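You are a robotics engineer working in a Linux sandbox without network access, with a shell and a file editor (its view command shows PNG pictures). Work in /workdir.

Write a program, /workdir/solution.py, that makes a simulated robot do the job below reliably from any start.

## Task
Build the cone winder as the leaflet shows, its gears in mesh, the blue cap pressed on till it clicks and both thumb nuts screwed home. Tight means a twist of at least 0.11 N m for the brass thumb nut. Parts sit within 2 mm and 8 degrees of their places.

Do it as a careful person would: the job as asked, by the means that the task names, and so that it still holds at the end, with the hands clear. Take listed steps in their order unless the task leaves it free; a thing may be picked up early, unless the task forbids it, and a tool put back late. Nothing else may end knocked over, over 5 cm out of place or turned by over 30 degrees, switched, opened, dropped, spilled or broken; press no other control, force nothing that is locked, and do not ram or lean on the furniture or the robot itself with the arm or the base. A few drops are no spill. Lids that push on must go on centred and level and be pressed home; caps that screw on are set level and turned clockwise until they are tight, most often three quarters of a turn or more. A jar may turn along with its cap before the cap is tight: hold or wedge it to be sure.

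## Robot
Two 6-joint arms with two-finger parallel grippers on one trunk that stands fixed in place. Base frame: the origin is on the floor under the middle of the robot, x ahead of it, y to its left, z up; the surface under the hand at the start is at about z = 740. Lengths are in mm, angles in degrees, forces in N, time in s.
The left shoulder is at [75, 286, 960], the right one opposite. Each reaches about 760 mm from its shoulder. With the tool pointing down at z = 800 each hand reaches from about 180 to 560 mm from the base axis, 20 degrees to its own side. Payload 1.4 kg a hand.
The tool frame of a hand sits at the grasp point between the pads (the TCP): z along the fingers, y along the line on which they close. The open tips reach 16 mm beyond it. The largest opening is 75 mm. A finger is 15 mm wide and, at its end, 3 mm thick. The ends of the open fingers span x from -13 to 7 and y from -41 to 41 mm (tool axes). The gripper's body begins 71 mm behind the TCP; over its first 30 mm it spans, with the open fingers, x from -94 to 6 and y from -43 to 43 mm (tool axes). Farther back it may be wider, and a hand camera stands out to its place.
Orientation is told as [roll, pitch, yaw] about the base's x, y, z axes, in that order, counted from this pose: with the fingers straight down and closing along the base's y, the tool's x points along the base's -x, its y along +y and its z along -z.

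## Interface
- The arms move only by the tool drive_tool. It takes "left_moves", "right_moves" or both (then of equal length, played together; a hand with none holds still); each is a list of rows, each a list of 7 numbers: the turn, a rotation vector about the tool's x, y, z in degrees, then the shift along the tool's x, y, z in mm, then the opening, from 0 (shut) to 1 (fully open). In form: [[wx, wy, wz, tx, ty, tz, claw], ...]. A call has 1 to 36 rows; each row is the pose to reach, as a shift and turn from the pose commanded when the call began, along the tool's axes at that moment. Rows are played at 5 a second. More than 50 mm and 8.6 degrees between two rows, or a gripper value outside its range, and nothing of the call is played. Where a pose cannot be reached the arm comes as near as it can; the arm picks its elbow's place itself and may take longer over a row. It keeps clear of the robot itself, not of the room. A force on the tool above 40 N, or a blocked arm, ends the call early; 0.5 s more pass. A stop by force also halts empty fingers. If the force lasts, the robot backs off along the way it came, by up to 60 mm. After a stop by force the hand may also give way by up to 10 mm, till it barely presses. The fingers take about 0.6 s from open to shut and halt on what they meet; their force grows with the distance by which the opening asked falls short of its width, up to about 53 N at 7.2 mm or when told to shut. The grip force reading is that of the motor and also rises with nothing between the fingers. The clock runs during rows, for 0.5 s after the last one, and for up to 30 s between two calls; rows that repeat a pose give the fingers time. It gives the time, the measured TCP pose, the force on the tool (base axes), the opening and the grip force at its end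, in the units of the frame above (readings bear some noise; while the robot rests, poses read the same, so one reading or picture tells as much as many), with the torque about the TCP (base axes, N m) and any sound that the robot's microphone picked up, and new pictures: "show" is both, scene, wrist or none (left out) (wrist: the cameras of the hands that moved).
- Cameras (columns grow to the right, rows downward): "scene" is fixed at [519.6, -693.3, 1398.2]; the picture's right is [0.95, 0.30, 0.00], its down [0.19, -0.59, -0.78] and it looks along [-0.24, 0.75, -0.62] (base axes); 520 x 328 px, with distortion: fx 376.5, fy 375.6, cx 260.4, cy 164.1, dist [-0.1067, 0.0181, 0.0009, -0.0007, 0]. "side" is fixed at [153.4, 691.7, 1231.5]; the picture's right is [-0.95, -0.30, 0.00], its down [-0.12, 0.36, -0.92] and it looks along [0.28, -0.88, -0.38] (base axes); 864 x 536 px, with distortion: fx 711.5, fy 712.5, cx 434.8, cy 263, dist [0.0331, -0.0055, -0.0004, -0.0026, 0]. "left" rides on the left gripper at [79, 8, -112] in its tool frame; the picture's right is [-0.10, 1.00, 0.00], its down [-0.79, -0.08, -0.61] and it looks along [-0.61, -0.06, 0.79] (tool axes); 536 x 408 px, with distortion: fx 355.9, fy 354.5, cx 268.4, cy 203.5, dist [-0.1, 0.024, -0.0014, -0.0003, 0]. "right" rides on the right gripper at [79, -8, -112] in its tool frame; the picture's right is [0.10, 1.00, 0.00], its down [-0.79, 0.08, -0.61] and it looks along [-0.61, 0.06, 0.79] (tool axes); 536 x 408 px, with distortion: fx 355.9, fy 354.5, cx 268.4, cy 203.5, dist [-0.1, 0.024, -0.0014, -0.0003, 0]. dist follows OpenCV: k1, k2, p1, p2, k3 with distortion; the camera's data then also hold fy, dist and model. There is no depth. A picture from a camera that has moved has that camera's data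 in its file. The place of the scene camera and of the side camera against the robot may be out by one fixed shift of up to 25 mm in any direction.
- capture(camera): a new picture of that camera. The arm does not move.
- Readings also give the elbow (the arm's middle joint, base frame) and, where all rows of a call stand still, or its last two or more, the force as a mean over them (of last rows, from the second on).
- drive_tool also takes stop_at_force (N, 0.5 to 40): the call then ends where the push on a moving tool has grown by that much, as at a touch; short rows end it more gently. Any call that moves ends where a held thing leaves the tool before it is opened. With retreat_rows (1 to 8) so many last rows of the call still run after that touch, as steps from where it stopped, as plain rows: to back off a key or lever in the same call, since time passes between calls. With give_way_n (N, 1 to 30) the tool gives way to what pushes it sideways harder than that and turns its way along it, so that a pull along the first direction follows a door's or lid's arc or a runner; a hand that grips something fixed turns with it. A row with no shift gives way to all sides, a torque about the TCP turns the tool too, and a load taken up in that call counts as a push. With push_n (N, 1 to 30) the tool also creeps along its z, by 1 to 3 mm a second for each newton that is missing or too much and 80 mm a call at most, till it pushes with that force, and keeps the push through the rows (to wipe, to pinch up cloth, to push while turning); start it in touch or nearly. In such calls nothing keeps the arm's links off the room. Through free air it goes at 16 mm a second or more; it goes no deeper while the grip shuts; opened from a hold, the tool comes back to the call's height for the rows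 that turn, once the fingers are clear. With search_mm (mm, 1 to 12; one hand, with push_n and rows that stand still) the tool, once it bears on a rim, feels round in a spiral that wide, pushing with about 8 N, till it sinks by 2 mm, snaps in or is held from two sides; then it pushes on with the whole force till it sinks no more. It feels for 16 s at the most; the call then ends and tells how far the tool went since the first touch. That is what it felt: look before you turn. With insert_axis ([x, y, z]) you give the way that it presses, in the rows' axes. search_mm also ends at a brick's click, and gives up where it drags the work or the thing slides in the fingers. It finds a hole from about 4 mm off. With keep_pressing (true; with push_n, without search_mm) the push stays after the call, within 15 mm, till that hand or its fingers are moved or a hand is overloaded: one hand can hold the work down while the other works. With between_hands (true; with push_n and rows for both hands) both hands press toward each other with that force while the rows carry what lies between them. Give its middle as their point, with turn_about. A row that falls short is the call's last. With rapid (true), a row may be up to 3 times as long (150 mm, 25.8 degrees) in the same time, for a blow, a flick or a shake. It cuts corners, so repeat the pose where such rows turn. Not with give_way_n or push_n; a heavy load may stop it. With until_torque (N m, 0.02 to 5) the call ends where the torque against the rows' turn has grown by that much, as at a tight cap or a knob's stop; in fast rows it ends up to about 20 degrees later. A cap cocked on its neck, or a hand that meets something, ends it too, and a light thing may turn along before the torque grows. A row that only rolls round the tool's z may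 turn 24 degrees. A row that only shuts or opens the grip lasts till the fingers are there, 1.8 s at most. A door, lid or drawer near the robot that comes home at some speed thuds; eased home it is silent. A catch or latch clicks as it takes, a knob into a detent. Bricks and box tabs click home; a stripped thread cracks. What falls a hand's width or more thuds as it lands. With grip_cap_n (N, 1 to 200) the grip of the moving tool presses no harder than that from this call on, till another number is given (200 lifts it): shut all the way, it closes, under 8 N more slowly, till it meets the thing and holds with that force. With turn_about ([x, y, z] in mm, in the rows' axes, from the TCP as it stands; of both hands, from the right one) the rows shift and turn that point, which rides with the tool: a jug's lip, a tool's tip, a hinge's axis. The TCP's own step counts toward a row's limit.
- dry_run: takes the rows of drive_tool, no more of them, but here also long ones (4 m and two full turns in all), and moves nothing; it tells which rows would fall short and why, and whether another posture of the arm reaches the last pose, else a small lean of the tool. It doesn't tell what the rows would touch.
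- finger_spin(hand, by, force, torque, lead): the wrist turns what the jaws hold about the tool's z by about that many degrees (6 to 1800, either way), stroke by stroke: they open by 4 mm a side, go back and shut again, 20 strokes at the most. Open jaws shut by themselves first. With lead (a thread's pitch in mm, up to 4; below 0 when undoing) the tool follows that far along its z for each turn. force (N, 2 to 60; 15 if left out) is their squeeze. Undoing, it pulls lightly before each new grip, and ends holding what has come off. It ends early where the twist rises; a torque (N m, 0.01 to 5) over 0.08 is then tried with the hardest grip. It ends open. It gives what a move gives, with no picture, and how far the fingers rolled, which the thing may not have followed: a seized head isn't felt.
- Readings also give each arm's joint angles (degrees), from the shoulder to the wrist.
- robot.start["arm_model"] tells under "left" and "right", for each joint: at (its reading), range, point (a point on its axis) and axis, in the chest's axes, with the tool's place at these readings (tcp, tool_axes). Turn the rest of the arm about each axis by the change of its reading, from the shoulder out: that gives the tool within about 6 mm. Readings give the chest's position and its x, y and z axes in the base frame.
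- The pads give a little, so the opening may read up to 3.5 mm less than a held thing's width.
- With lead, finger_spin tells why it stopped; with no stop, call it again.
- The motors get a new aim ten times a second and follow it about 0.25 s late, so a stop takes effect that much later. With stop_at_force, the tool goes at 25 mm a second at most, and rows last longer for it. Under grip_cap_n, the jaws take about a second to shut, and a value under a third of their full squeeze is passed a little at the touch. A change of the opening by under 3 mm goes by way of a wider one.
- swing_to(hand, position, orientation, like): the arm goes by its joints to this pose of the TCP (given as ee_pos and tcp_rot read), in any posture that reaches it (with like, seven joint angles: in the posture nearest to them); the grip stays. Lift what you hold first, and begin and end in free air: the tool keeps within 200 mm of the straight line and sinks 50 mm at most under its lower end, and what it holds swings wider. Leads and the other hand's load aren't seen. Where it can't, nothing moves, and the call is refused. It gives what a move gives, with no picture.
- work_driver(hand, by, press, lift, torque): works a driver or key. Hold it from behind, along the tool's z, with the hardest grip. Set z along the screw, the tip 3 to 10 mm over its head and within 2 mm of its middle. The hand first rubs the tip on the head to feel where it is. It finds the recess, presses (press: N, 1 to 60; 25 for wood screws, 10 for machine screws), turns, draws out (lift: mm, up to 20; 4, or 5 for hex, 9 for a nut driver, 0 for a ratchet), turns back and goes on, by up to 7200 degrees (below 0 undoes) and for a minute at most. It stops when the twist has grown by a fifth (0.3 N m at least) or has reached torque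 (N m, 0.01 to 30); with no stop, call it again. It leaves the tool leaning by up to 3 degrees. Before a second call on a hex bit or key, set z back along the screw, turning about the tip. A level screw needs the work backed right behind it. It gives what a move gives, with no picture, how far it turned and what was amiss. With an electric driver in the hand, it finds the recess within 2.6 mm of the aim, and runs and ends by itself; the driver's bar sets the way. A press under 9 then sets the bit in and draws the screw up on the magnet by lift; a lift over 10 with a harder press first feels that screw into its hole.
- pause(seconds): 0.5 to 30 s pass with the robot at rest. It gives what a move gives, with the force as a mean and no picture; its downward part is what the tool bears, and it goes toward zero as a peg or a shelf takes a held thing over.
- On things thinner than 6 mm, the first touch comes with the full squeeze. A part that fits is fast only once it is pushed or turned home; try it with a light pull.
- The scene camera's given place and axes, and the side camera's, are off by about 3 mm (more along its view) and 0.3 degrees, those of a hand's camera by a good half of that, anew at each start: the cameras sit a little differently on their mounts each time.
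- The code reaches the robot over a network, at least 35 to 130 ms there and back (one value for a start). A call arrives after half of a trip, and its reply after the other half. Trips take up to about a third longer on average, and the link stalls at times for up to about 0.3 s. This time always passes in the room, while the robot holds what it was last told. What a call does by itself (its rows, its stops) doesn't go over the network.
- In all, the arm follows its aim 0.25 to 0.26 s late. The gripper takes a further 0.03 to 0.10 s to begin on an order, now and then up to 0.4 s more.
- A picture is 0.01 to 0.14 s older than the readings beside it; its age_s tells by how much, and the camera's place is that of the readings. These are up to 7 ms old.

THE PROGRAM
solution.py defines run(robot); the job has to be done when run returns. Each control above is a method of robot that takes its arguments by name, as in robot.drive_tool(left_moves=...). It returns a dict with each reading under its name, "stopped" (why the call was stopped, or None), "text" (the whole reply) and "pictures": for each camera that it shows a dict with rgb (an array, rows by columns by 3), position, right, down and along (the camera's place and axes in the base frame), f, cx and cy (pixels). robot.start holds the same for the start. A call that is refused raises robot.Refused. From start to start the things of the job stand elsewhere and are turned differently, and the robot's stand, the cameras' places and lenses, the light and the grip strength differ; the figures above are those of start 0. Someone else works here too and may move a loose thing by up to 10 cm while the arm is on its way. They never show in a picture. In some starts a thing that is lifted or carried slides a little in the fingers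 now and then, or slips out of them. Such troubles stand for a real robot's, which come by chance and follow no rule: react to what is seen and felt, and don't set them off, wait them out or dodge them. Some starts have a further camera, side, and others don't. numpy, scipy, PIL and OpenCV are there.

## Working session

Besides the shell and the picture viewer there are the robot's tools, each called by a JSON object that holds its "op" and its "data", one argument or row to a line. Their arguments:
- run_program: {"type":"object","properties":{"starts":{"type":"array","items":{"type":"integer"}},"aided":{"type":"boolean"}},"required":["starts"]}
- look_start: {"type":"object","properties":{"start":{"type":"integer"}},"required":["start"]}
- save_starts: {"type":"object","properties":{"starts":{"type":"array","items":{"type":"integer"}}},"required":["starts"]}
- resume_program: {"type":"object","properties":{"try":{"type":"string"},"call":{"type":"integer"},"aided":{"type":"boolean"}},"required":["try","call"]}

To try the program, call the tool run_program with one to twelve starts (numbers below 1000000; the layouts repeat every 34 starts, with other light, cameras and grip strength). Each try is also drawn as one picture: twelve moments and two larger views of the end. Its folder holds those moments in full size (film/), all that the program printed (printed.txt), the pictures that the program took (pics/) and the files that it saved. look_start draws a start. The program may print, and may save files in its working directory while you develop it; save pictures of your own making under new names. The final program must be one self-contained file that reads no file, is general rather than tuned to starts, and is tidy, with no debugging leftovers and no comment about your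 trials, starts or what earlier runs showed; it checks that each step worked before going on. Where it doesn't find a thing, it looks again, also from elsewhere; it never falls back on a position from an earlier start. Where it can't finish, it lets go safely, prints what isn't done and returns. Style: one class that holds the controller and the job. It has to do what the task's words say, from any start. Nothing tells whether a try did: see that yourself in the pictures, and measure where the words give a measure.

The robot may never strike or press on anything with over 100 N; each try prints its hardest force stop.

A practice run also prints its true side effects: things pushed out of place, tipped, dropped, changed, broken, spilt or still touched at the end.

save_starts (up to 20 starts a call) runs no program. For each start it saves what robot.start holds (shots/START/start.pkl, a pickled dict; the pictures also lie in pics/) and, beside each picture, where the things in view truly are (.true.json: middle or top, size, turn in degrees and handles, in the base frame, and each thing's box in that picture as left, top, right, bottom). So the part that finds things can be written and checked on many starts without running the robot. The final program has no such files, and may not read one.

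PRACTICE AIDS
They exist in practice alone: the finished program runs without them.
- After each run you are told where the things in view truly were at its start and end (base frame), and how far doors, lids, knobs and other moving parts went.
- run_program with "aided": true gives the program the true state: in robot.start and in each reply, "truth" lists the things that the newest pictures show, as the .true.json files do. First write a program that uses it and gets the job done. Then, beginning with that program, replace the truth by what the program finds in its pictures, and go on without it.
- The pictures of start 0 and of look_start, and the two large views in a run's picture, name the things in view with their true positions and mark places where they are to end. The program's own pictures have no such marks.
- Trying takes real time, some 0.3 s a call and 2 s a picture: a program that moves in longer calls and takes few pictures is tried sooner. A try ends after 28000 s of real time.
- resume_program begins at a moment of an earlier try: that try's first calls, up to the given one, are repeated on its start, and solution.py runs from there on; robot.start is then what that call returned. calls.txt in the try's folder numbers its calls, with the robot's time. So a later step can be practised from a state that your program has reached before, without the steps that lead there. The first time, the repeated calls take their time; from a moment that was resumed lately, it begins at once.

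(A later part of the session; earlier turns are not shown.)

{"op": "run_program", "data": {
  "starts": [122,123,124,125,126,127,128,129,130,131,132,133],
  "aided": false
}}

```text
start 122: the program ran to its end; ended at 873 s after 480 calls; force stops 0; side effects: none; picture: runs/039_start122/film.png
truly, at the start (base frame, mm): large gear wheel middle [474.0, 161.0, 763.0], turned -74.0 degrees; brass gear wheel middle [541.0, -234.0, 749.0], turned -95.0 degrees; small gear wheel middle [395.0, -191.0, 762.0], turned -58.0 degrees; crank handle middle [378.0, 185.0, 766.0], turned -79.0 degrees; cone plate middle [323.0, -106.0, 746.0], turned -122.0 degrees; winding cone middle [295.0, -201.0, 770.0], turned -109.0 degrees; yarn guide middle [341.0, -290.0, 787.0], turned -122.0 degrees; brass thumb nut middle [250.0, 22.0, 747.0], turned -103.0 degrees; brass thumb nut middle [367.0, 79.0, 747.0], turned -99.0 degrees; blue cap middle [297.0, 203.0, 747.0], turned -120.0 degrees; black peg middle [380.0, 265.0, 761.0], turned -90.0 degrees; black peg middle [420.0, 265.0, 761.0], turned -90.0 degrees; black peg middle [380.0, 305.0, 761.0], turned -90.0 degrees; black peg middle [460.0, 265.0, 761.0], turned -90.0 degrees; black peg middle [420.0, 305.0, 761.0], turned -90.0 degrees; black peg middle [380.0, 345.0, 761.0], turned -90.0 degrees
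truly, at the end (base frame, mm): large gear wheel middle [465.0, 26.0, 779.0], turned -89.0 degrees; brass gear wheel middle [465.0, -35.0, 765.0], turned -34.0 degrees; small gear wheel middle [465.0, -73.0, 778.0], turned -80.0 degrees; crank handle middle [465.0, 51.0, 816.0], turned -90.0 degrees; cone plate middle [465.0, -73.0, 796.0], turned -80.0 degrees; winding cone middle [464.0, -72.0, 832.0], turned -55.0 degrees; yarn guide middle [423.0, -113.0, 801.0], turned 88.0 degrees; brass thumb nut middle [465.0, -72.0, 870.0], turned -174.0 degrees; brass thumb nut middle [465.0, 26.0, 810.0], turned -100.0 degrees; blue cap middle [465.0, -35.0, 782.0], turned -53.0 degrees; black peg middle [380.0, 345.0, 761.0], turned -90.0 degrees; black peg middle [380.0, 305.0, 761.0], turned -90.0 degrees; black peg middle [420.0, 345.0, 761.0], turned -90.0 degrees; black peg middle [380.0, 265.0, 761.0], turned -90.0 degrees; black peg middle [420.0, 305.0, 761.0], turned -90.0 degrees; black peg middle [460.0, 345.0, 761.0], turned -90.0 degrees

start 123: the program ran to its end; ended at 616 s after 325 calls; force stops 0; side effects: none; picture: runs/039_start123/film.png
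truly, at the start (base frame, mm): large gear wheel middle [460.0, 147.0, 763.0], turned -69.0 degrees; brass gear wheel middle [517.0, -247.0, 749.0], turned -104.0 degrees; small gear wheel middle [380.0, -205.0, 762.0], turned -76.0 degrees; crank handle middle [368.0, 100.0, 766.0], turned -105.0 degrees; cone plate middle [349.0, -125.0, 746.0], turned -83.0 degrees; winding cone middle [276.0, -207.0, 770.0], turned -55.0 degrees; yarn guide middle [398.0, -299.0, 787.0], turned -76.0 degrees; brass thumb nut middle [283.0, 71.0, 747.0], turned -70.0 degrees; brass thumb nut middle [330.0, 8.0, 747.0], turned -70.0 degrees; blue cap middle [303.0, 159.0, 747.0], turned -60.0 degrees; black peg middle [380.0, 305.0, 761.0], turned -90.0 degrees; black peg middle [380.0, 265.0, 761.0], turned -90.0 degrees; black peg middle [380.0, 345.0, 761.0], turned -90.0 degrees; black peg middle [420.0, 305.0, 761.0], turned -90.0 degrees; black peg middle [420.0, 265.0, 761.0], turned -90.0 degrees; black peg middle [420.0, 345.0, 761.0], turned -90.0 degrees
truly, at the end (base frame, mm): large gear wheel middle [465.0, 26.0, 779.0], turned -90.0 degrees; brass gear wheel middle [465.0, -35.0, 765.0], turned -67.0 degrees; small gear wheel middle [465.0, -73.0, 778.0], turned -70.0 degrees; crank handle middle [466.0, 51.0, 816.0], turned -91.0 degrees; cone plate middle [465.0, -73.0, 796.0], turned -70.0 degrees; winding cone middle [465.0, -73.0, 832.0], turned 172.0 degrees; yarn guide middle [398.0, -299.0, 787.0], turned -76.0 degrees; brass thumb nut middle [283.0, 71.0, 747.0], turned -70.0 degrees; brass thumb nut middle [465.0, 26.0, 810.0], turned -68.0 degrees; blue cap middle [465.0, -35.0, 782.0], turned 5.0 degrees; black peg middle [380.0, 345.0, 761.0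], turned -90.0 degrees; black peg middle [380.0, 305.0, 761.0], turned -90.0 degrees; black peg middle [420.0, 345.0, 761.0], turned -90.0 degrees; black peg middle [380.0, 265.0, 761.0], turned -90.0 degrees; black peg middle [420.0, 305.0, 761.0], turned -90.0 degrees; black peg middle [460.0, 345.0, 761.0], turned -90.0 degrees
Stopped, as no hand can take the thumb nut to its place. Not done: nut over the cone, yarn guide, crank's turn.

start 124: the program ran to its end; ended at 924 s after 507 calls; force stops 0; side effects: none; picture: runs/039_start124/film.png
truly, at the start (base frame, mm): large gear wheel middle [537.0, 163.0, 763.0], turned -90.0 degrees; brass gear wheel middle [529.0, -248.0, 749.0], turned -92.0 degrees; small gear wheel middle [446.0, -185.0, 762.0], turned -82.0 degrees; crank handle middle [426.0, 172.0, 766.0], turned -67.0 degrees; cone plate middle [278.0, -118.0, 746.0], turned -84.0 degrees; winding cone middle [282.0, -196.0, 770.0], turned -64.0 degrees; yarn guide middle [346.0, -283.0, 787.0], turned -97.0 degrees; brass thumb nut middle [254.0, 15.0, 747.0], turned -105.0 degrees; brass thumb nut middle [331.0, 18.0, 747.0], turned -76.0 degrees; blue cap middle [260.0, 159.0, 747.0], turned -106.0 degrees; black peg middle [380.0, 345.0, 761.0], turned -90.0 degrees; black peg middle [380.0, 305.0, 761.0], turned -90.0 degrees; black peg middle [420.0, 345.0, 761.0], turned -90.0 degrees; black peg middle [420.0, 305.0, 761.0], turned -90.0 degrees; black peg middle [380.0, 265.0, 761.0], turned -90.0 degrees; black peg middle [460.0, 345.0, 761.0], turned -90.0 degrees
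truly, at the end (base frame, mm): large gear wheel middle [465.0, 26.0, 779.0], turned -90.0 degrees; brass gear wheel middle [465.0, -35.0, 765.0], turned -34.0 degrees; small gear wheel middle [465.0, -73.0, 778.0], turned -80.0 degrees; crank handle middle [465.0, 51.0, 816.0], turned -91.0 degrees; cone plate middle [465.0, -72.0, 796.0], turned -170.0 degrees; winding cone middle [465.0, -72.0, 832.0], turned 165.0 degrees; yarn guide middle [423.0, -114.0, 801.0], turned -90.0 degrees; brass thumb nut middle [465.0, -72.0, 870.0], turned 177.0 degrees; brass thumb nut middle [465.0, 26.0, 810.0], turned -40.0 degrees; blue cap middle [465.0, -35.0, 782.0], turned -124.0 degrees; black peg middle [380.0, 345.0, 761.0], turned -90.0 degrees; black peg middle [380.0, 305.0, 761.0], turned -90.0 degrees; black peg middle [420.0, 345.0, 761.0], turned -90.0 degrees; black peg middle [380.0, 265.0, 761.0], turned -90.0 degrees; black peg middle [420.0, 305.0, 761.0], turned -90.0 degrees; black peg middle [460.0, 345.0, 761.0], turned -90.0 degrees

start 125: the program ran to its end; ended at 920 s after 510 calls; force stops 0; side effects: none; picture: runs/039_start125/film.png
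truly, at the start (base frame, mm): large gear wheel middle [562.0, 107.0, 763.0], turned -74.0 degrees; brass gear wheel middle [574.0, -277.0, 749.0], turned -77.0 degrees; small gear wheel middle [478.0, -263.0, 762.0], turned -83.0 degrees; crank handle middle [455.0, 114.0, 766.0], turned -72.0 degrees; cone plate middle [344.0, -120.0, 746.0], turned -79.0 degrees; winding cone middle [295.0, -208.0, 770.0], turned -101.0 degrees; yarn guide middle [539.0, -363.0, 787.0], turned -114.0 degrees; brass thumb nut middle [333.0, 52.0, 747.0], turned -74.0 degrees; brass thumb nut middle [373.0, -42.0, 747.0], turned -101.0 degrees; blue cap middle [394.0, 27.0, 747.0], turned -76.0 degrees; black peg middle [430.0, 215.0, 761.0], turned -90.0 degrees; black peg middle [470.0, 215.0, 761.0], turned -90.0 degrees; black peg middle [430.0, 255.0, 761.0], turned -90.0 degrees; black peg middle [470.0, 255.0, 761.0], turned -90.0 degrees; black peg middle [510.0, 215.0, 761.0], turned -90.0 degrees; black peg middle [430.0, 295.0, 761.0], turned -90.0 degrees
truly, at the end (base frame, mm): large gear wheel middle [515.0, -24.0, 779.0], turned -90.0 degrees; brass gear wheel middle [515.0, -84.0, 765.0], turned -8.0 degrees; small gear wheel middle [515.0, -123.0, 778.0], turned -98.0 degrees; crank handle middle [514.0, 1.0, 816.0], turned -89.0 degrees; cone plate middle [515.0, -123.0, 796.0], turned -101.0 degrees; winding cone middle [515.0, -122.0, 832.0], turned -164.0 degrees; yarn guide middle [473.0, -163.0, 801.0], turned -90.0 degrees; brass thumb nut middle [515.0, -123.0, 870.0], turned -68.0 degrees; brass thumb nut middle [515.0, -24.0, 810.0], turned -102.0 degrees; blue cap middle [515.0, -85.0, 782.0], turned -22.0 degrees; black peg middle [430.0,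 295.0, 761.0], turned -90.0 degrees; black peg middle [430.0, 255.0, 761.0], turned -90.0 degrees; black peg middle [470.0, 295.0, 761.0], turned -90.0 degrees; black peg middle [430.0, 215.0, 761.0], turned -90.0 degrees; black peg middle [470.0, 255.0, 761.0], turned -90.0 degrees; black peg middle [510.0, 295.0, 761.0], turned -90.0 degrees

start 126: the program ran to its end; ended at 1041 s after 641 calls; force stops 0; side effects: none; picture: runs/039_start126/film.png
truly, at the start (base frame, mm): large gear wheel middle [577.0, 159.0, 763.0], turned -89.0 degrees; brass gear wheel middle [606.0, -188.0, 749.0], turned -82.0 degrees; small gear wheel middle [515.0, -181.0, 762.0], turned -87.0 degrees; crank handle middle [474.0, 67.0, 766.0], turned -117.0 degrees; cone plate middle [388.0, -126.0, 746.0], turned -100.0 degrees; winding cone middle [496.0, -250.0, 770.0], turned -114.0 degrees; yarn guide middle [548.0, -315.0, 787.0], turned -110.0 degrees; brass thumb nut middle [382.0, 77.0, 747.0], turned -67.0 degrees; brass thumb nut middle [412.0, -29.0, 747.0], turned -92.0 degrees; blue cap middle [400.0, 194.0, 747.0], turned -83.0 degrees; black peg middle [480.0, 265.0, 761.0], turned -90.0 degrees; black peg middle [520.0, 265.0, 761.0], turned -90.0 degrees; black peg middle [480.0, 305.0, 761.0], turned -90.0 degrees; black peg middle [520.0, 305.0, 761.0], turned -90.0 degrees; black peg middle [560.0, 265.0, 761.0], turned -90.0 degrees; black peg middle [480.0, 345.0, 761.0], turned -90.0 degrees
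truly, at the end (base frame, mm): large gear wheel middle [565.0, 26.0, 779.0], turned -93.0 degrees; brass gear wheel middle [565.0, -34.0, 765.0], turned -67.0 degrees; small gear wheel middle [565.0, -73.0, 778.0], turned -92.0 degrees; crank handle middle [566.0, 51.0, 816.0], turned -92.0 degrees; cone plate middle [564.0, -73.0, 796.0], turned -92.0 degrees; winding cone middle [565.0, -72.0, 832.0], turned -113.0 degrees; yarn guide middle [523.0, -113.0, 801.0], turned -92.0 degrees; brass thumb nut middle [565.0, -73.0, 870.0], turned -83.0 degrees; brass thumb nut middle [565.0, 26.0, 810.0], turned -98.0 degrees; blue cap middle [565.0, -35.0, 782.0], turned -130.0 degrees; black peg middle [480.0, 345.0, 761.0], turned -90.0 degrees; black peg middle [480.0, 305.0, 761.0], turned -90.0 degrees; black peg middle [480.0, 265.0, 761.0], turned -90.0 degrees; black peg middle [520.0, 345.0, 761.0], turned -90.0 degrees; black peg middle [520.0, 305.0, 761.0], turned -90.0 degrees; black peg middle [520.0, 265.0, 761.0], turned -90.0 degrees

start 127: the program ran to its end; ended at 1045 s after 649 calls; force stops 1, the hardest at 40 N; side effects: none; picture: runs/039_start127/film.png
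truly, at the start (base frame, mm): large gear wheel middle [587.0, 165.0, 763.0], turned -91.0 degrees; brass gear wheel middle [591.0, -239.0, 749.0], turned -73.0 degrees; small gear wheel middle [501.0, -168.0, 762.0], turned -95.0 degrees; crank handle middle [474.0, 120.0, 766.0], turned -104.0 degrees; cone plate middle [402.0, -66.0, 746.0], turned -68.0 degrees; winding cone middle [366.0, -189.0, 770.0], turned -118.0 degrees; yarn guide middle [414.0, -260.0, 787.0], turned -88.0 degrees; brass thumb nut middle [416.0, 84.0, 747.0], turned -100.0 degrees; brass thumb nut middle [427.0, 25.0, 747.0], turned -116.0 degrees; blue cap middle [369.0, 115.0, 747.0], turned -84.0 degrees; black peg middle [480.0, 345.0, 761.0], turned -90.0 degrees; black peg middle [480.0, 305.0, 761.0], turned -90.0 degrees; black peg middle [520.0, 345.0, 761.0], turned -90.0 degrees; black peg middle [480.0, 265.0, 761.0], turned -90.0 degrees; black peg middle [520.0, 305.0, 761.0], turned -90.0 degrees; black peg middle [560.0, 345.0, 761.0], turned -90.0 degrees
truly, at the end (base frame, mm): large gear wheel middle [565.0, 26.0, 779.0], turned -90.0 degrees; brass gear wheel middle [565.0, -35.0, 765.0], turned -114.0 degrees; small gear wheel middle [565.0, -73.0, 778.0], turned -86.0 degrees; crank handle middle [566.0, 51.0, 816.0], turned -92.0 degrees; cone plate middle [565.0, -73.0, 796.0], turned 4.0 degrees; winding cone middle [565.0, -73.0, 832.0], turned -115.0 degrees; yarn guide middle [523.0, -113.0, 801.0], turned -91.0 degrees; brass thumb nut middle [565.0, -73.0, 870.0], turned -110.0 degrees; brass thumb nut middle [565.0, 26.0, 810.0], turned -120.0 degrees; blue cap middle [565.0, -35.0, 782.0], turned -88.0 degrees; black peg middle [480.0, 345.0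, 761.0], turned -90.0 degrees; black peg middle [480.0, 305.0, 761.0], turned -90.0 degrees; black peg middle [480.0, 265.0, 761.0], turned -90.0 degrees; black peg middle [520.0, 345.0, 761.0], turned -90.0 degrees; black peg middle [520.0, 305.0, 761.0], turned -90.0 degrees; black peg middle [520.0, 265.0, 761.0], turned -90.0 degrees

start 128: the program ran to its end; ended at 872 s after 477 calls; force stops 0; side effects: none; picture: runs/039_start128/film.png
truly, at the start (base frame, mm): large gear wheel middle [455.0, 125.0, 763.0], turned -94.0 degrees; brass gear wheel middle [513.0, -293.0, 749.0], turned -70.0 degrees; small gear wheel middle [410.0, -250.0, 762.0], turned -97.0 degrees; crank handle middle [354.0, 98.0, 766.0], turned -103.0 degrees; cone plate middle [329.0, -143.0, 746.0], turned -89.0 degrees; winding cone middle [303.0, -223.0, 770.0], turned -80.0 degrees; yarn guide middle [416.0, -359.0, 787.0], turned -120.0 degrees; brass thumb nut middle [290.0, -12.0, 747.0], turned -95.0 degrees; brass thumb nut middle [364.0, -56.0, 747.0], turned -70.0 degrees; blue cap middle [260.0, 33.0, 747.0], turned -96.0 degrees; black peg middle [380.0, 215.0, 761.0], turned -90.0 degrees; black peg middle [420.0, 215.0, 761.0], turned -90.0 degrees; black peg middle [380.0, 255.0, 761.0], turned -90.0 degrees; black peg middle [460.0, 215.0, 761.0], turned -90.0 degrees; black peg middle [420.0, 255.0, 761.0], turned -90.0 degrees; black peg middle [380.0, 295.0, 761.0], turned -90.0 degrees
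truly, at the end (base frame, mm): large gear wheel middle [465.0, -24.0, 779.0], turned -91.0 degrees; brass gear wheel middle [465.0, -85.0, 765.0], turned -6.0 degrees; small gear wheel middle [465.0, -122.0, 778.0], turned -98.0 degrees; crank handle middle [465.0, 1.0, 816.0], turned -91.0 degrees; cone plate middle [465.0, -123.0, 796.0], turned -8.0 degrees; winding cone middle [465.0, -122.0, 832.0], turned -126.0 degrees; yarn guide middle [423.0, -164.0, 801.0], turned 89.0 degrees; brass thumb nut middle [465.0, -122.0, 870.0], turned -155.0 degrees; brass thumb nut middle [465.0, -24.0, 810.0], turned -69.0 degrees; blue cap middle [465.0, -85.0, 782.0], turned -125.0 degrees; black peg middle [380.0, 295.0, 761.0], turned -90.0 degrees; black peg middle [420.0, 295.0, 761.0], turned -90.0 degrees; black peg middle [380.0, 255.0, 761.0], turned -90.0 degrees; black peg middle [420.0, 255.0, 761.0], turned -90.0 degrees; black peg middle [460.0, 295.0, 761.0], turned -90.0 degrees; black peg middle [380.0, 215.0, 761.0], turned -90.0 degrees

start 129: the program ran to its end; ended at 855 s after 485 calls; force stops 0; side effects: none; picture: runs/039_start129/film.png
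truly, at the start (base frame, mm): large gear wheel middle [476.0, 184.0, 763.0], turned -85.0 degrees; brass gear wheel middle [501.0, -210.0, 749.0], turned -114.0 degrees; small gear wheel middle [409.0, -212.0, 762.0], turned -103.0 degrees; crank handle middle [350.0, 161.0, 766.0], turned -109.0 degrees; cone plate middle [271.0, -66.0, 746.0], turned -98.0 degrees; winding cone middle [315.0, -190.0, 770.0], turned -83.0 degrees; yarn guide middle [440.0, -292.0, 787.0], turned -67.0 degrees; brass thumb nut middle [357.0, 87.0, 747.0], turned -86.0 degrees; brass thumb nut middle [284.0, 6.0, 747.0], turned -81.0 degrees; blue cap middle [273.0, 77.0, 747.0], turned -111.0 degrees; black peg middle [380.0, 345.0, 761.0], turned -90.0 degrees; black peg middle [380.0, 305.0, 761.0], turned -90.0 degrees; black peg middle [420.0, 345.0, 761.0], turned -90.0 degrees; black peg middle [420.0, 305.0, 761.0], turned -90.0 degrees; black peg middle [380.0, 265.0, 761.0], turned -90.0 degrees; black peg middle [460.0, 345.0, 761.0], turned -90.0 degrees
truly, at the end (base frame, mm): large gear wheel middle [465.0, 26.0, 779.0], turned -90.0 degrees; brass gear wheel middle [465.0, -35.0, 765.0], turned -48.0 degrees; small gear wheel middle [465.0, -73.0, 778.0], turned -97.0 degrees; crank handle middle [465.0, 50.0, 816.0], turned -90.0 degrees; cone plate middle [465.0, -73.0, 796.0], turned -97.0 degrees; winding cone middle [465.0, -73.0, 832.0], turned -83.0 degrees; yarn guide middle [423.0, -113.0, 801.0], turned -91.0 degrees; brass thumb nut middle [465.0, 26.0, 810.0], turned -86.0 degrees; brass thumb nut middle [465.0, -72.0, 870.0], turned -32.0 degrees; blue cap middle [465.0, -35.0, 782.0], turned -111.0 degrees; black peg middle [380.0, 345.0, 761.0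], turned -90.0 degrees; black peg middle [380.0, 305.0, 761.0], turned -90.0 degrees; black peg middle [420.0, 345.0, 761.0], turned -90.0 degrees; black peg middle [380.0, 265.0, 761.0], turned -90.0 degrees; black peg middle [420.0, 305.0, 761.0], turned -90.0 degrees; black peg middle [460.0, 345.0, 761.0], turned -90.0 degrees

start 130: the program ran to its end; ended at 916 s after 515 calls; force stops 0; side effects: none; picture: runs/039_start130/film.png
truly, at the start (base frame, mm): large gear wheel middle [469.0, 163.0, 763.0], turned -63.0 degrees; brass gear wheel middle [565.0, -232.0, 749.0], turned -77.0 degrees; small gear wheel middle [451.0, -228.0, 762.0], turned -103.0 degrees; crank handle middle [352.0, 175.0, 766.0], turned -106.0 degrees; cone plate middle [319.0, -126.0, 746.0], turned -77.0 degrees; winding cone middle [333.0, -264.0, 770.0], turned -100.0 degrees; yarn guide middle [459.0, -302.0, 787.0], turned -114.0 degrees; brass thumb nut middle [260.0, 14.0, 747.0], turned -94.0 degrees; brass thumb nut middle [316.0, -40.0, 747.0], turned -125.0 degrees; blue cap middle [268.0, 94.0, 747.0], turned -115.0 degrees; black peg middle [380.0, 265.0, 761.0], turned -90.0 degrees; black peg middle [420.0, 265.0, 761.0], turned -90.0 degrees; black peg middle [380.0, 305.0, 761.0], turned -90.0 degrees; black peg middle [460.0, 265.0, 761.0], turned -90.0 degrees; black peg middle [420.0, 305.0, 761.0], turned -90.0 degrees; black peg middle [380.0, 345.0, 761.0], turned -90.0 degrees
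truly, at the end (base frame, mm): large gear wheel middle [465.0, 26.0, 779.0], turned -90.0 degrees; brass gear wheel middle [465.0, -35.0, 765.0], turned -6.0 degrees; small gear wheel middle [465.0, -73.0, 778.0], turned -99.0 degrees; crank handle middle [465.0, 51.0, 816.0], turned -91.0 degrees; cone plate middle [465.0, -72.0, 796.0], turned -99.0 degrees; winding cone middle [464.0, -73.0, 832.0], turned -101.0 degrees; yarn guide middle [423.0, -113.0, 801.0], turned 90.0 degrees; brass thumb nut middle [465.0, -72.0, 870.0], turned -160.0 degrees; brass thumb nut middle [465.0, 26.0, 810.0], turned -95.0 degrees; blue cap middle [465.0, -35.0, 782.0], turned -121.0 degrees; black peg middle [380.0, 345.0, 761.0], turned -90.0 degrees; black peg middle [380.0, 305.0, 761.0], turned -90.0 degrees; black peg middle [420.0, 345.0, 761.0], turned -90.0 degrees; black peg middle [380.0, 265.0, 761.0], turned -90.0 degrees; black peg middle [420.0, 305.0, 761.0], turned -90.0 degrees; black peg middle [460.0, 345.0, 761.0], turned -90.0 degrees

start 131: the program ran to its end; ended at 1024 s after 593 calls; force stops 0; side effects: none; picture: runs/039_start131/film.png
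truly, at the start (base frame, mm): large gear wheel middle [557.0, 126.0, 763.0], turned -80.0 degrees; brass gear wheel middle [535.0, -302.0, 749.0], turned -78.0 degrees; small gear wheel middle [514.0, -235.0, 762.0], turned -81.0 degrees; crank handle middle [404.0, 94.0, 766.0], turned -77.0 degrees; cone plate middle [342.0, -81.0, 746.0], turned -81.0 degrees; winding cone middle [376.0, -225.0, 770.0], turned -84.0 degrees; yarn guide middle [432.0, -305.0, 787.0], turned -54.0 degrees; brass thumb nut middle [373.0, -6.0, 747.0], turned -98.0 degrees; brass thumb nut middle [472.0, 61.0, 747.0], turned -105.0 degrees; blue cap middle [320.0, 68.0, 747.0], turned -61.0 degrees; black peg middle [430.0, 215.0, 761.0], turned -90.0 degrees; black peg middle [470.0, 215.0, 761.0], turned -90.0 degrees; black peg middle [430.0, 255.0, 761.0], turned -90.0 degrees; black peg middle [470.0, 255.0, 761.0], turned -90.0 degrees; black peg middle [510.0, 215.0, 761.0], turned -90.0 degrees; black peg middle [430.0, 295.0, 761.0], turned -90.0 degrees
truly, at the end (base frame, mm): large gear wheel middle [515.0, -24.0, 779.0], turned -90.0 degrees; brass gear wheel middle [515.0, -85.0, 765.0], turned -14.0 degrees; small gear wheel middle [515.0, -123.0, 778.0], turned -110.0 degrees; crank handle middle [516.0, 1.0, 816.0], turned -92.0 degrees; cone plate middle [515.0, -123.0, 796.0], turned -23.0 degrees; winding cone middle [515.0, -123.0, 832.0], turned 144.0 degrees; yarn guide middle [473.0, -163.0, 801.0], turned -91.0 degrees; brass thumb nut middle [515.0, -24.0, 810.0], turned -100.0 degrees; brass thumb nut middle [515.0, -123.0, 870.0], turned -103.0 degrees; blue cap middle [515.0, -85.0, 782.0], turned -8.0 degrees; black peg middle [430.0, 295.0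, 761.0], turned -90.0 degrees; black peg middle [430.0, 255.0, 761.0], turned -90.0 degrees; black peg middle [470.0, 295.0, 761.0], turned -90.0 degrees; black peg middle [470.0, 255.0, 761.0], turned -90.0 degrees; black peg middle [430.0, 215.0, 761.0], turned -90.0 degrees; black peg middle [510.0, 295.0, 761.0], turned -90.0 degrees

start 132: the program ran to its end; ended at 1017 s after 584 calls; force stops 0; side effects: none; picture: runs/039_start132/film.png
truly, at the start (base frame, mm): large gear wheel middle [575.0, 100.0, 763.0], turned -82.0 degrees; brass gear wheel middle [569.0, -273.0, 749.0], turned -77.0 degrees; small gear wheel middle [490.0, -274.0, 762.0], turned -97.0 degrees; crank handle middle [435.0, 136.0, 766.0], turned -103.0 degrees; cone plate middle [384.0, -123.0, 746.0], turned -58.0 degrees; winding cone middle [355.0, -225.0, 770.0], turned -76.0 degrees; yarn guide middle [360.0, -311.0, 787.0], turned -102.0 degrees; brass thumb nut middle [407.0, 26.0, 747.0], turned -109.0 degrees; brass thumb nut middle [366.0, -36.0, 747.0], turned -59.0 degrees; blue cap middle [286.0, -3.0, 747.0], turned -126.0 degrees; black peg middle [430.0, 295.0, 761.0], turned -90.0 degrees; black peg middle [430.0, 255.0, 761.0], turned -90.0 degrees; black peg middle [430.0, 215.0, 761.0], turned -90.0 degrees; black peg middle [470.0, 295.0, 761.0], turned -90.0 degrees; black peg middle [470.0, 255.0, 761.0], turned -90.0 degrees; black peg middle [470.0, 215.0, 761.0], turned -90.0 degrees
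truly, at the end (base frame, mm): large gear wheel middle [515.0, -24.0, 779.0], turned -86.0 degrees; brass gear wheel middle [515.0, -85.0, 765.0], turned -17.0 degrees; small gear wheel middle [515.0, -123.0, 778.0], turned -84.0 degrees; crank handle middle [514.0, 1.0, 816.0], turned -87.0 degrees; cone plate middle [515.0, -123.0, 796.0], turned 3.0 degrees; winding cone middle [515.0, -122.0, 832.0], turned 36.0 degrees; yarn guide middle [473.0, -163.0, 801.0], turned 89.0 degrees; brass thumb nut middle [515.0, -24.0, 810.0], turned -111.0 degrees; brass thumb nut middle [515.0, -123.0, 870.0], turned -81.0 degrees; blue cap middle [515.0, -85.0, 782.0], turned -126.0 degrees; black peg middle [430.0, 295.0, 761.0], turned -90.0 degrees; black peg middle [430.0, 255.0, 761.0], turned -90.0 degrees; black peg middle [470.0, 295.0, 761.0], turned -90.0 degrees; black peg middle [470.0, 255.0, 761.0], turned -90.0 degrees; black peg middle [430.0, 215.0, 761.0], turned -90.0 degrees; black peg middle [510.0, 295.0, 761.0], turned -90.0 degrees

start 133: the program ran to its end; ended at 908 s after 513 calls; force stops 0; side effects: none; picture: runs/039_start133/film.png
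truly, at the start (base frame, mm): large gear wheel middle [464.0, 158.0, 763.0], turned -107.0 degrees; brass gear wheel middle [520.0, -241.0, 749.0], turned -87.0 degrees; small gear wheel middle [493.0, -177.0, 762.0], turned -106.0 degrees; crank handle middle [347.0, 90.0, 766.0], turned -105.0 degrees; cone plate middle [317.0, -119.0, 746.0], turned -95.0 degrees; winding cone middle [365.0, -269.0, 770.0], turned -63.0 degrees; yarn guide middle [306.0, -263.0, 787.0], turned -109.0 degrees; brass thumb nut middle [243.0, 13.0, 747.0], turned -93.0 degrees; brass thumb nut middle [326.0, -28.0, 747.0], turned -58.0 degrees; blue cap middle [285.0, 162.0, 747.0], turned -106.0 degrees; black peg middle [380.0, 265.0, 761.0], turned -90.0 degrees; black peg middle [420.0, 265.0, 761.0], turned -90.0 degrees; black peg middle [380.0, 305.0, 761.0], turned -90.0 degrees; black peg middle [460.0, 265.0, 761.0], turned -90.0 degrees; black peg middle [420.0, 305.0, 761.0], turned -90.0 degrees; black peg middle [500.0, 265.0, 761.0], turned -90.0 degrees
truly, at the end (base frame, mm): large gear wheel middle [465.0, 26.0, 779.0], turned -91.0 degrees; brass gear wheel middle [465.0, -35.0, 765.0], turned -6.0 degrees; small gear wheel middle [465.0, -72.0, 778.0], turned -101.0 degrees; crank handle middle [465.0, 51.0, 816.0], turned -92.0 degrees; cone plate middle [465.0, -72.0, 796.0], turned -11.0 degrees; winding cone middle [464.0, -73.0, 832.0], turned -63.0 degrees; yarn guide middle [423.0, -113.0, 801.0], turned 88.0 degrees; brass thumb nut middle [465.0, -72.0, 870.0], turned -170.0 degrees; brass thumb nut middle [465.0, 26.0, 810.0], turned -22.0 degrees; blue cap middle [465.0, -35.0, 782.0], turned -106.0 degrees; black peg middle [380.0, 345.0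, 761.0], turned -90.0 degrees; black peg middle [380.0, 305.0, 761.0], turned -90.0 degrees; black peg middle [420.0, 345.0, 761.0], turned -90.0 degrees; black peg middle [420.0, 305.0, 761.0], turned -90.0 degrees; black peg middle [380.0, 265.0, 761.0], turned -90.0 degrees; black peg middle [460.0, 345.0, 761.0], turned -90.0 degrees
```

```bash
cd /workdir; ls; ls dev dev/src; wc -l solution.py; ls runs/039_start123 runs/039_start123/pics | head -80; cat runs/039_start123/printed.txt
```

```text
dev
pics
runs
shots
solution.py
start0
view
dev:
_sol.py
ba.pkl
ba.py
ba2.pkl
ba2.py
base.py
bases.pkl
brief.py
build.py
cal.py
cal0.pkl
cal2.py
cal3.py
calq.py
ck1.py
common.py
d0.txt
d1.txt
det0.pkl
det1.pkl
detect.py
dims.py
drops.pkl
drops.py
e1.py
e2.py
e3.py
e4.py
e5.py
e_job_v1.bak
ed.py
ev1.pkl
ev1.py
ev2.py
ev3.py
ev4.py
ev5.py
ev6.py
ev6_0.txt
ex0.pkl
ex0.txt
ex1.pkl
ex1.txt
final_v1.py
final_v2.py
fing.py
holetest.py
hook.py
kin.py
lag.py
lag2.py
lag3.py
last.sh
lib.py
n1.py
p1.py
p2.py
p3.py
p4.py
p5.py
p6.py
planall.py
replay.py
sheet.py
sq.pkl
sq1.py
sq2.py
sq3.py
src
src_bak1
src_bak2
src_bak3
src_bak4
src_bak5
stiff.py
t1.py
t10.py
t11.py
t12.py
t13.py
t14.py
t15.py
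t16.py
t17.py
t18.py
t19.py
t2.py
t20.py
t21.py
t22.py
t3.py
t4.py
t5.py
t6.py
t7.py
t8.py
t9.py
tones.py
vis.py
w1.py
w2.py
x1.py
x10.py
x11.py
x12.py
x13.py
x14.py
x15.py
x16.py
x17.py
x18.py
x19.py
x2.py
x20.py
x3.py
x4.py
x5.py
x6.py
x7.py
x8.py
x9.py

dev/src:
a_geometry.py
b_pictures.py
c_models.py
d_arms.py
e_job.py
2032 solution.py
runs/039_start123:
calls.txt
film
film.png
pics
printed.txt
solution.py

runs/039_start123/pics:
000_left.json
000_left.png
000_right.json
000_right.png
000_scene.json
000_scene.png
000_side.json
000_side.png
003_right.json
003_right.png
007_left.json
007_left.png
010_left.json
010_left.png
014_right.json
014_right.png
017_right.json
017_right.png
019_right.json
019_right.png
023_left.json
023_left.png
026_left.json
026_left.png
030_right.json
030_right.png
032_right.json
032_right.png
041_right.json
041_right.png
044_right.json
044_right.png
047_right.json
047_right.png
060_right.json
060_right.png
064_right.json
064_right.png
070_right.json
070_right.png
075_right.json
075_right.png
078_right.json
078_right.png
090_right.json
090_right.png
094_left.json
094_left.png
096_left.json
096_left.png
101_left.json
101_left.png
106_left.json
106_left.png
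108_left.json
108_left.png
123_left.json
123_left.png
127_left.json
127_left.png
129_left.json
129_left.png
132_left.json
132_left.png
137_left.json
137_left.png
140_left.json
140_left.png
142_left.json
142_left.png
145_left.json
Stopped, as no hand can take the thumb nut to its place. Not done: nut over the cone, yarn guide, crank's turn.
```

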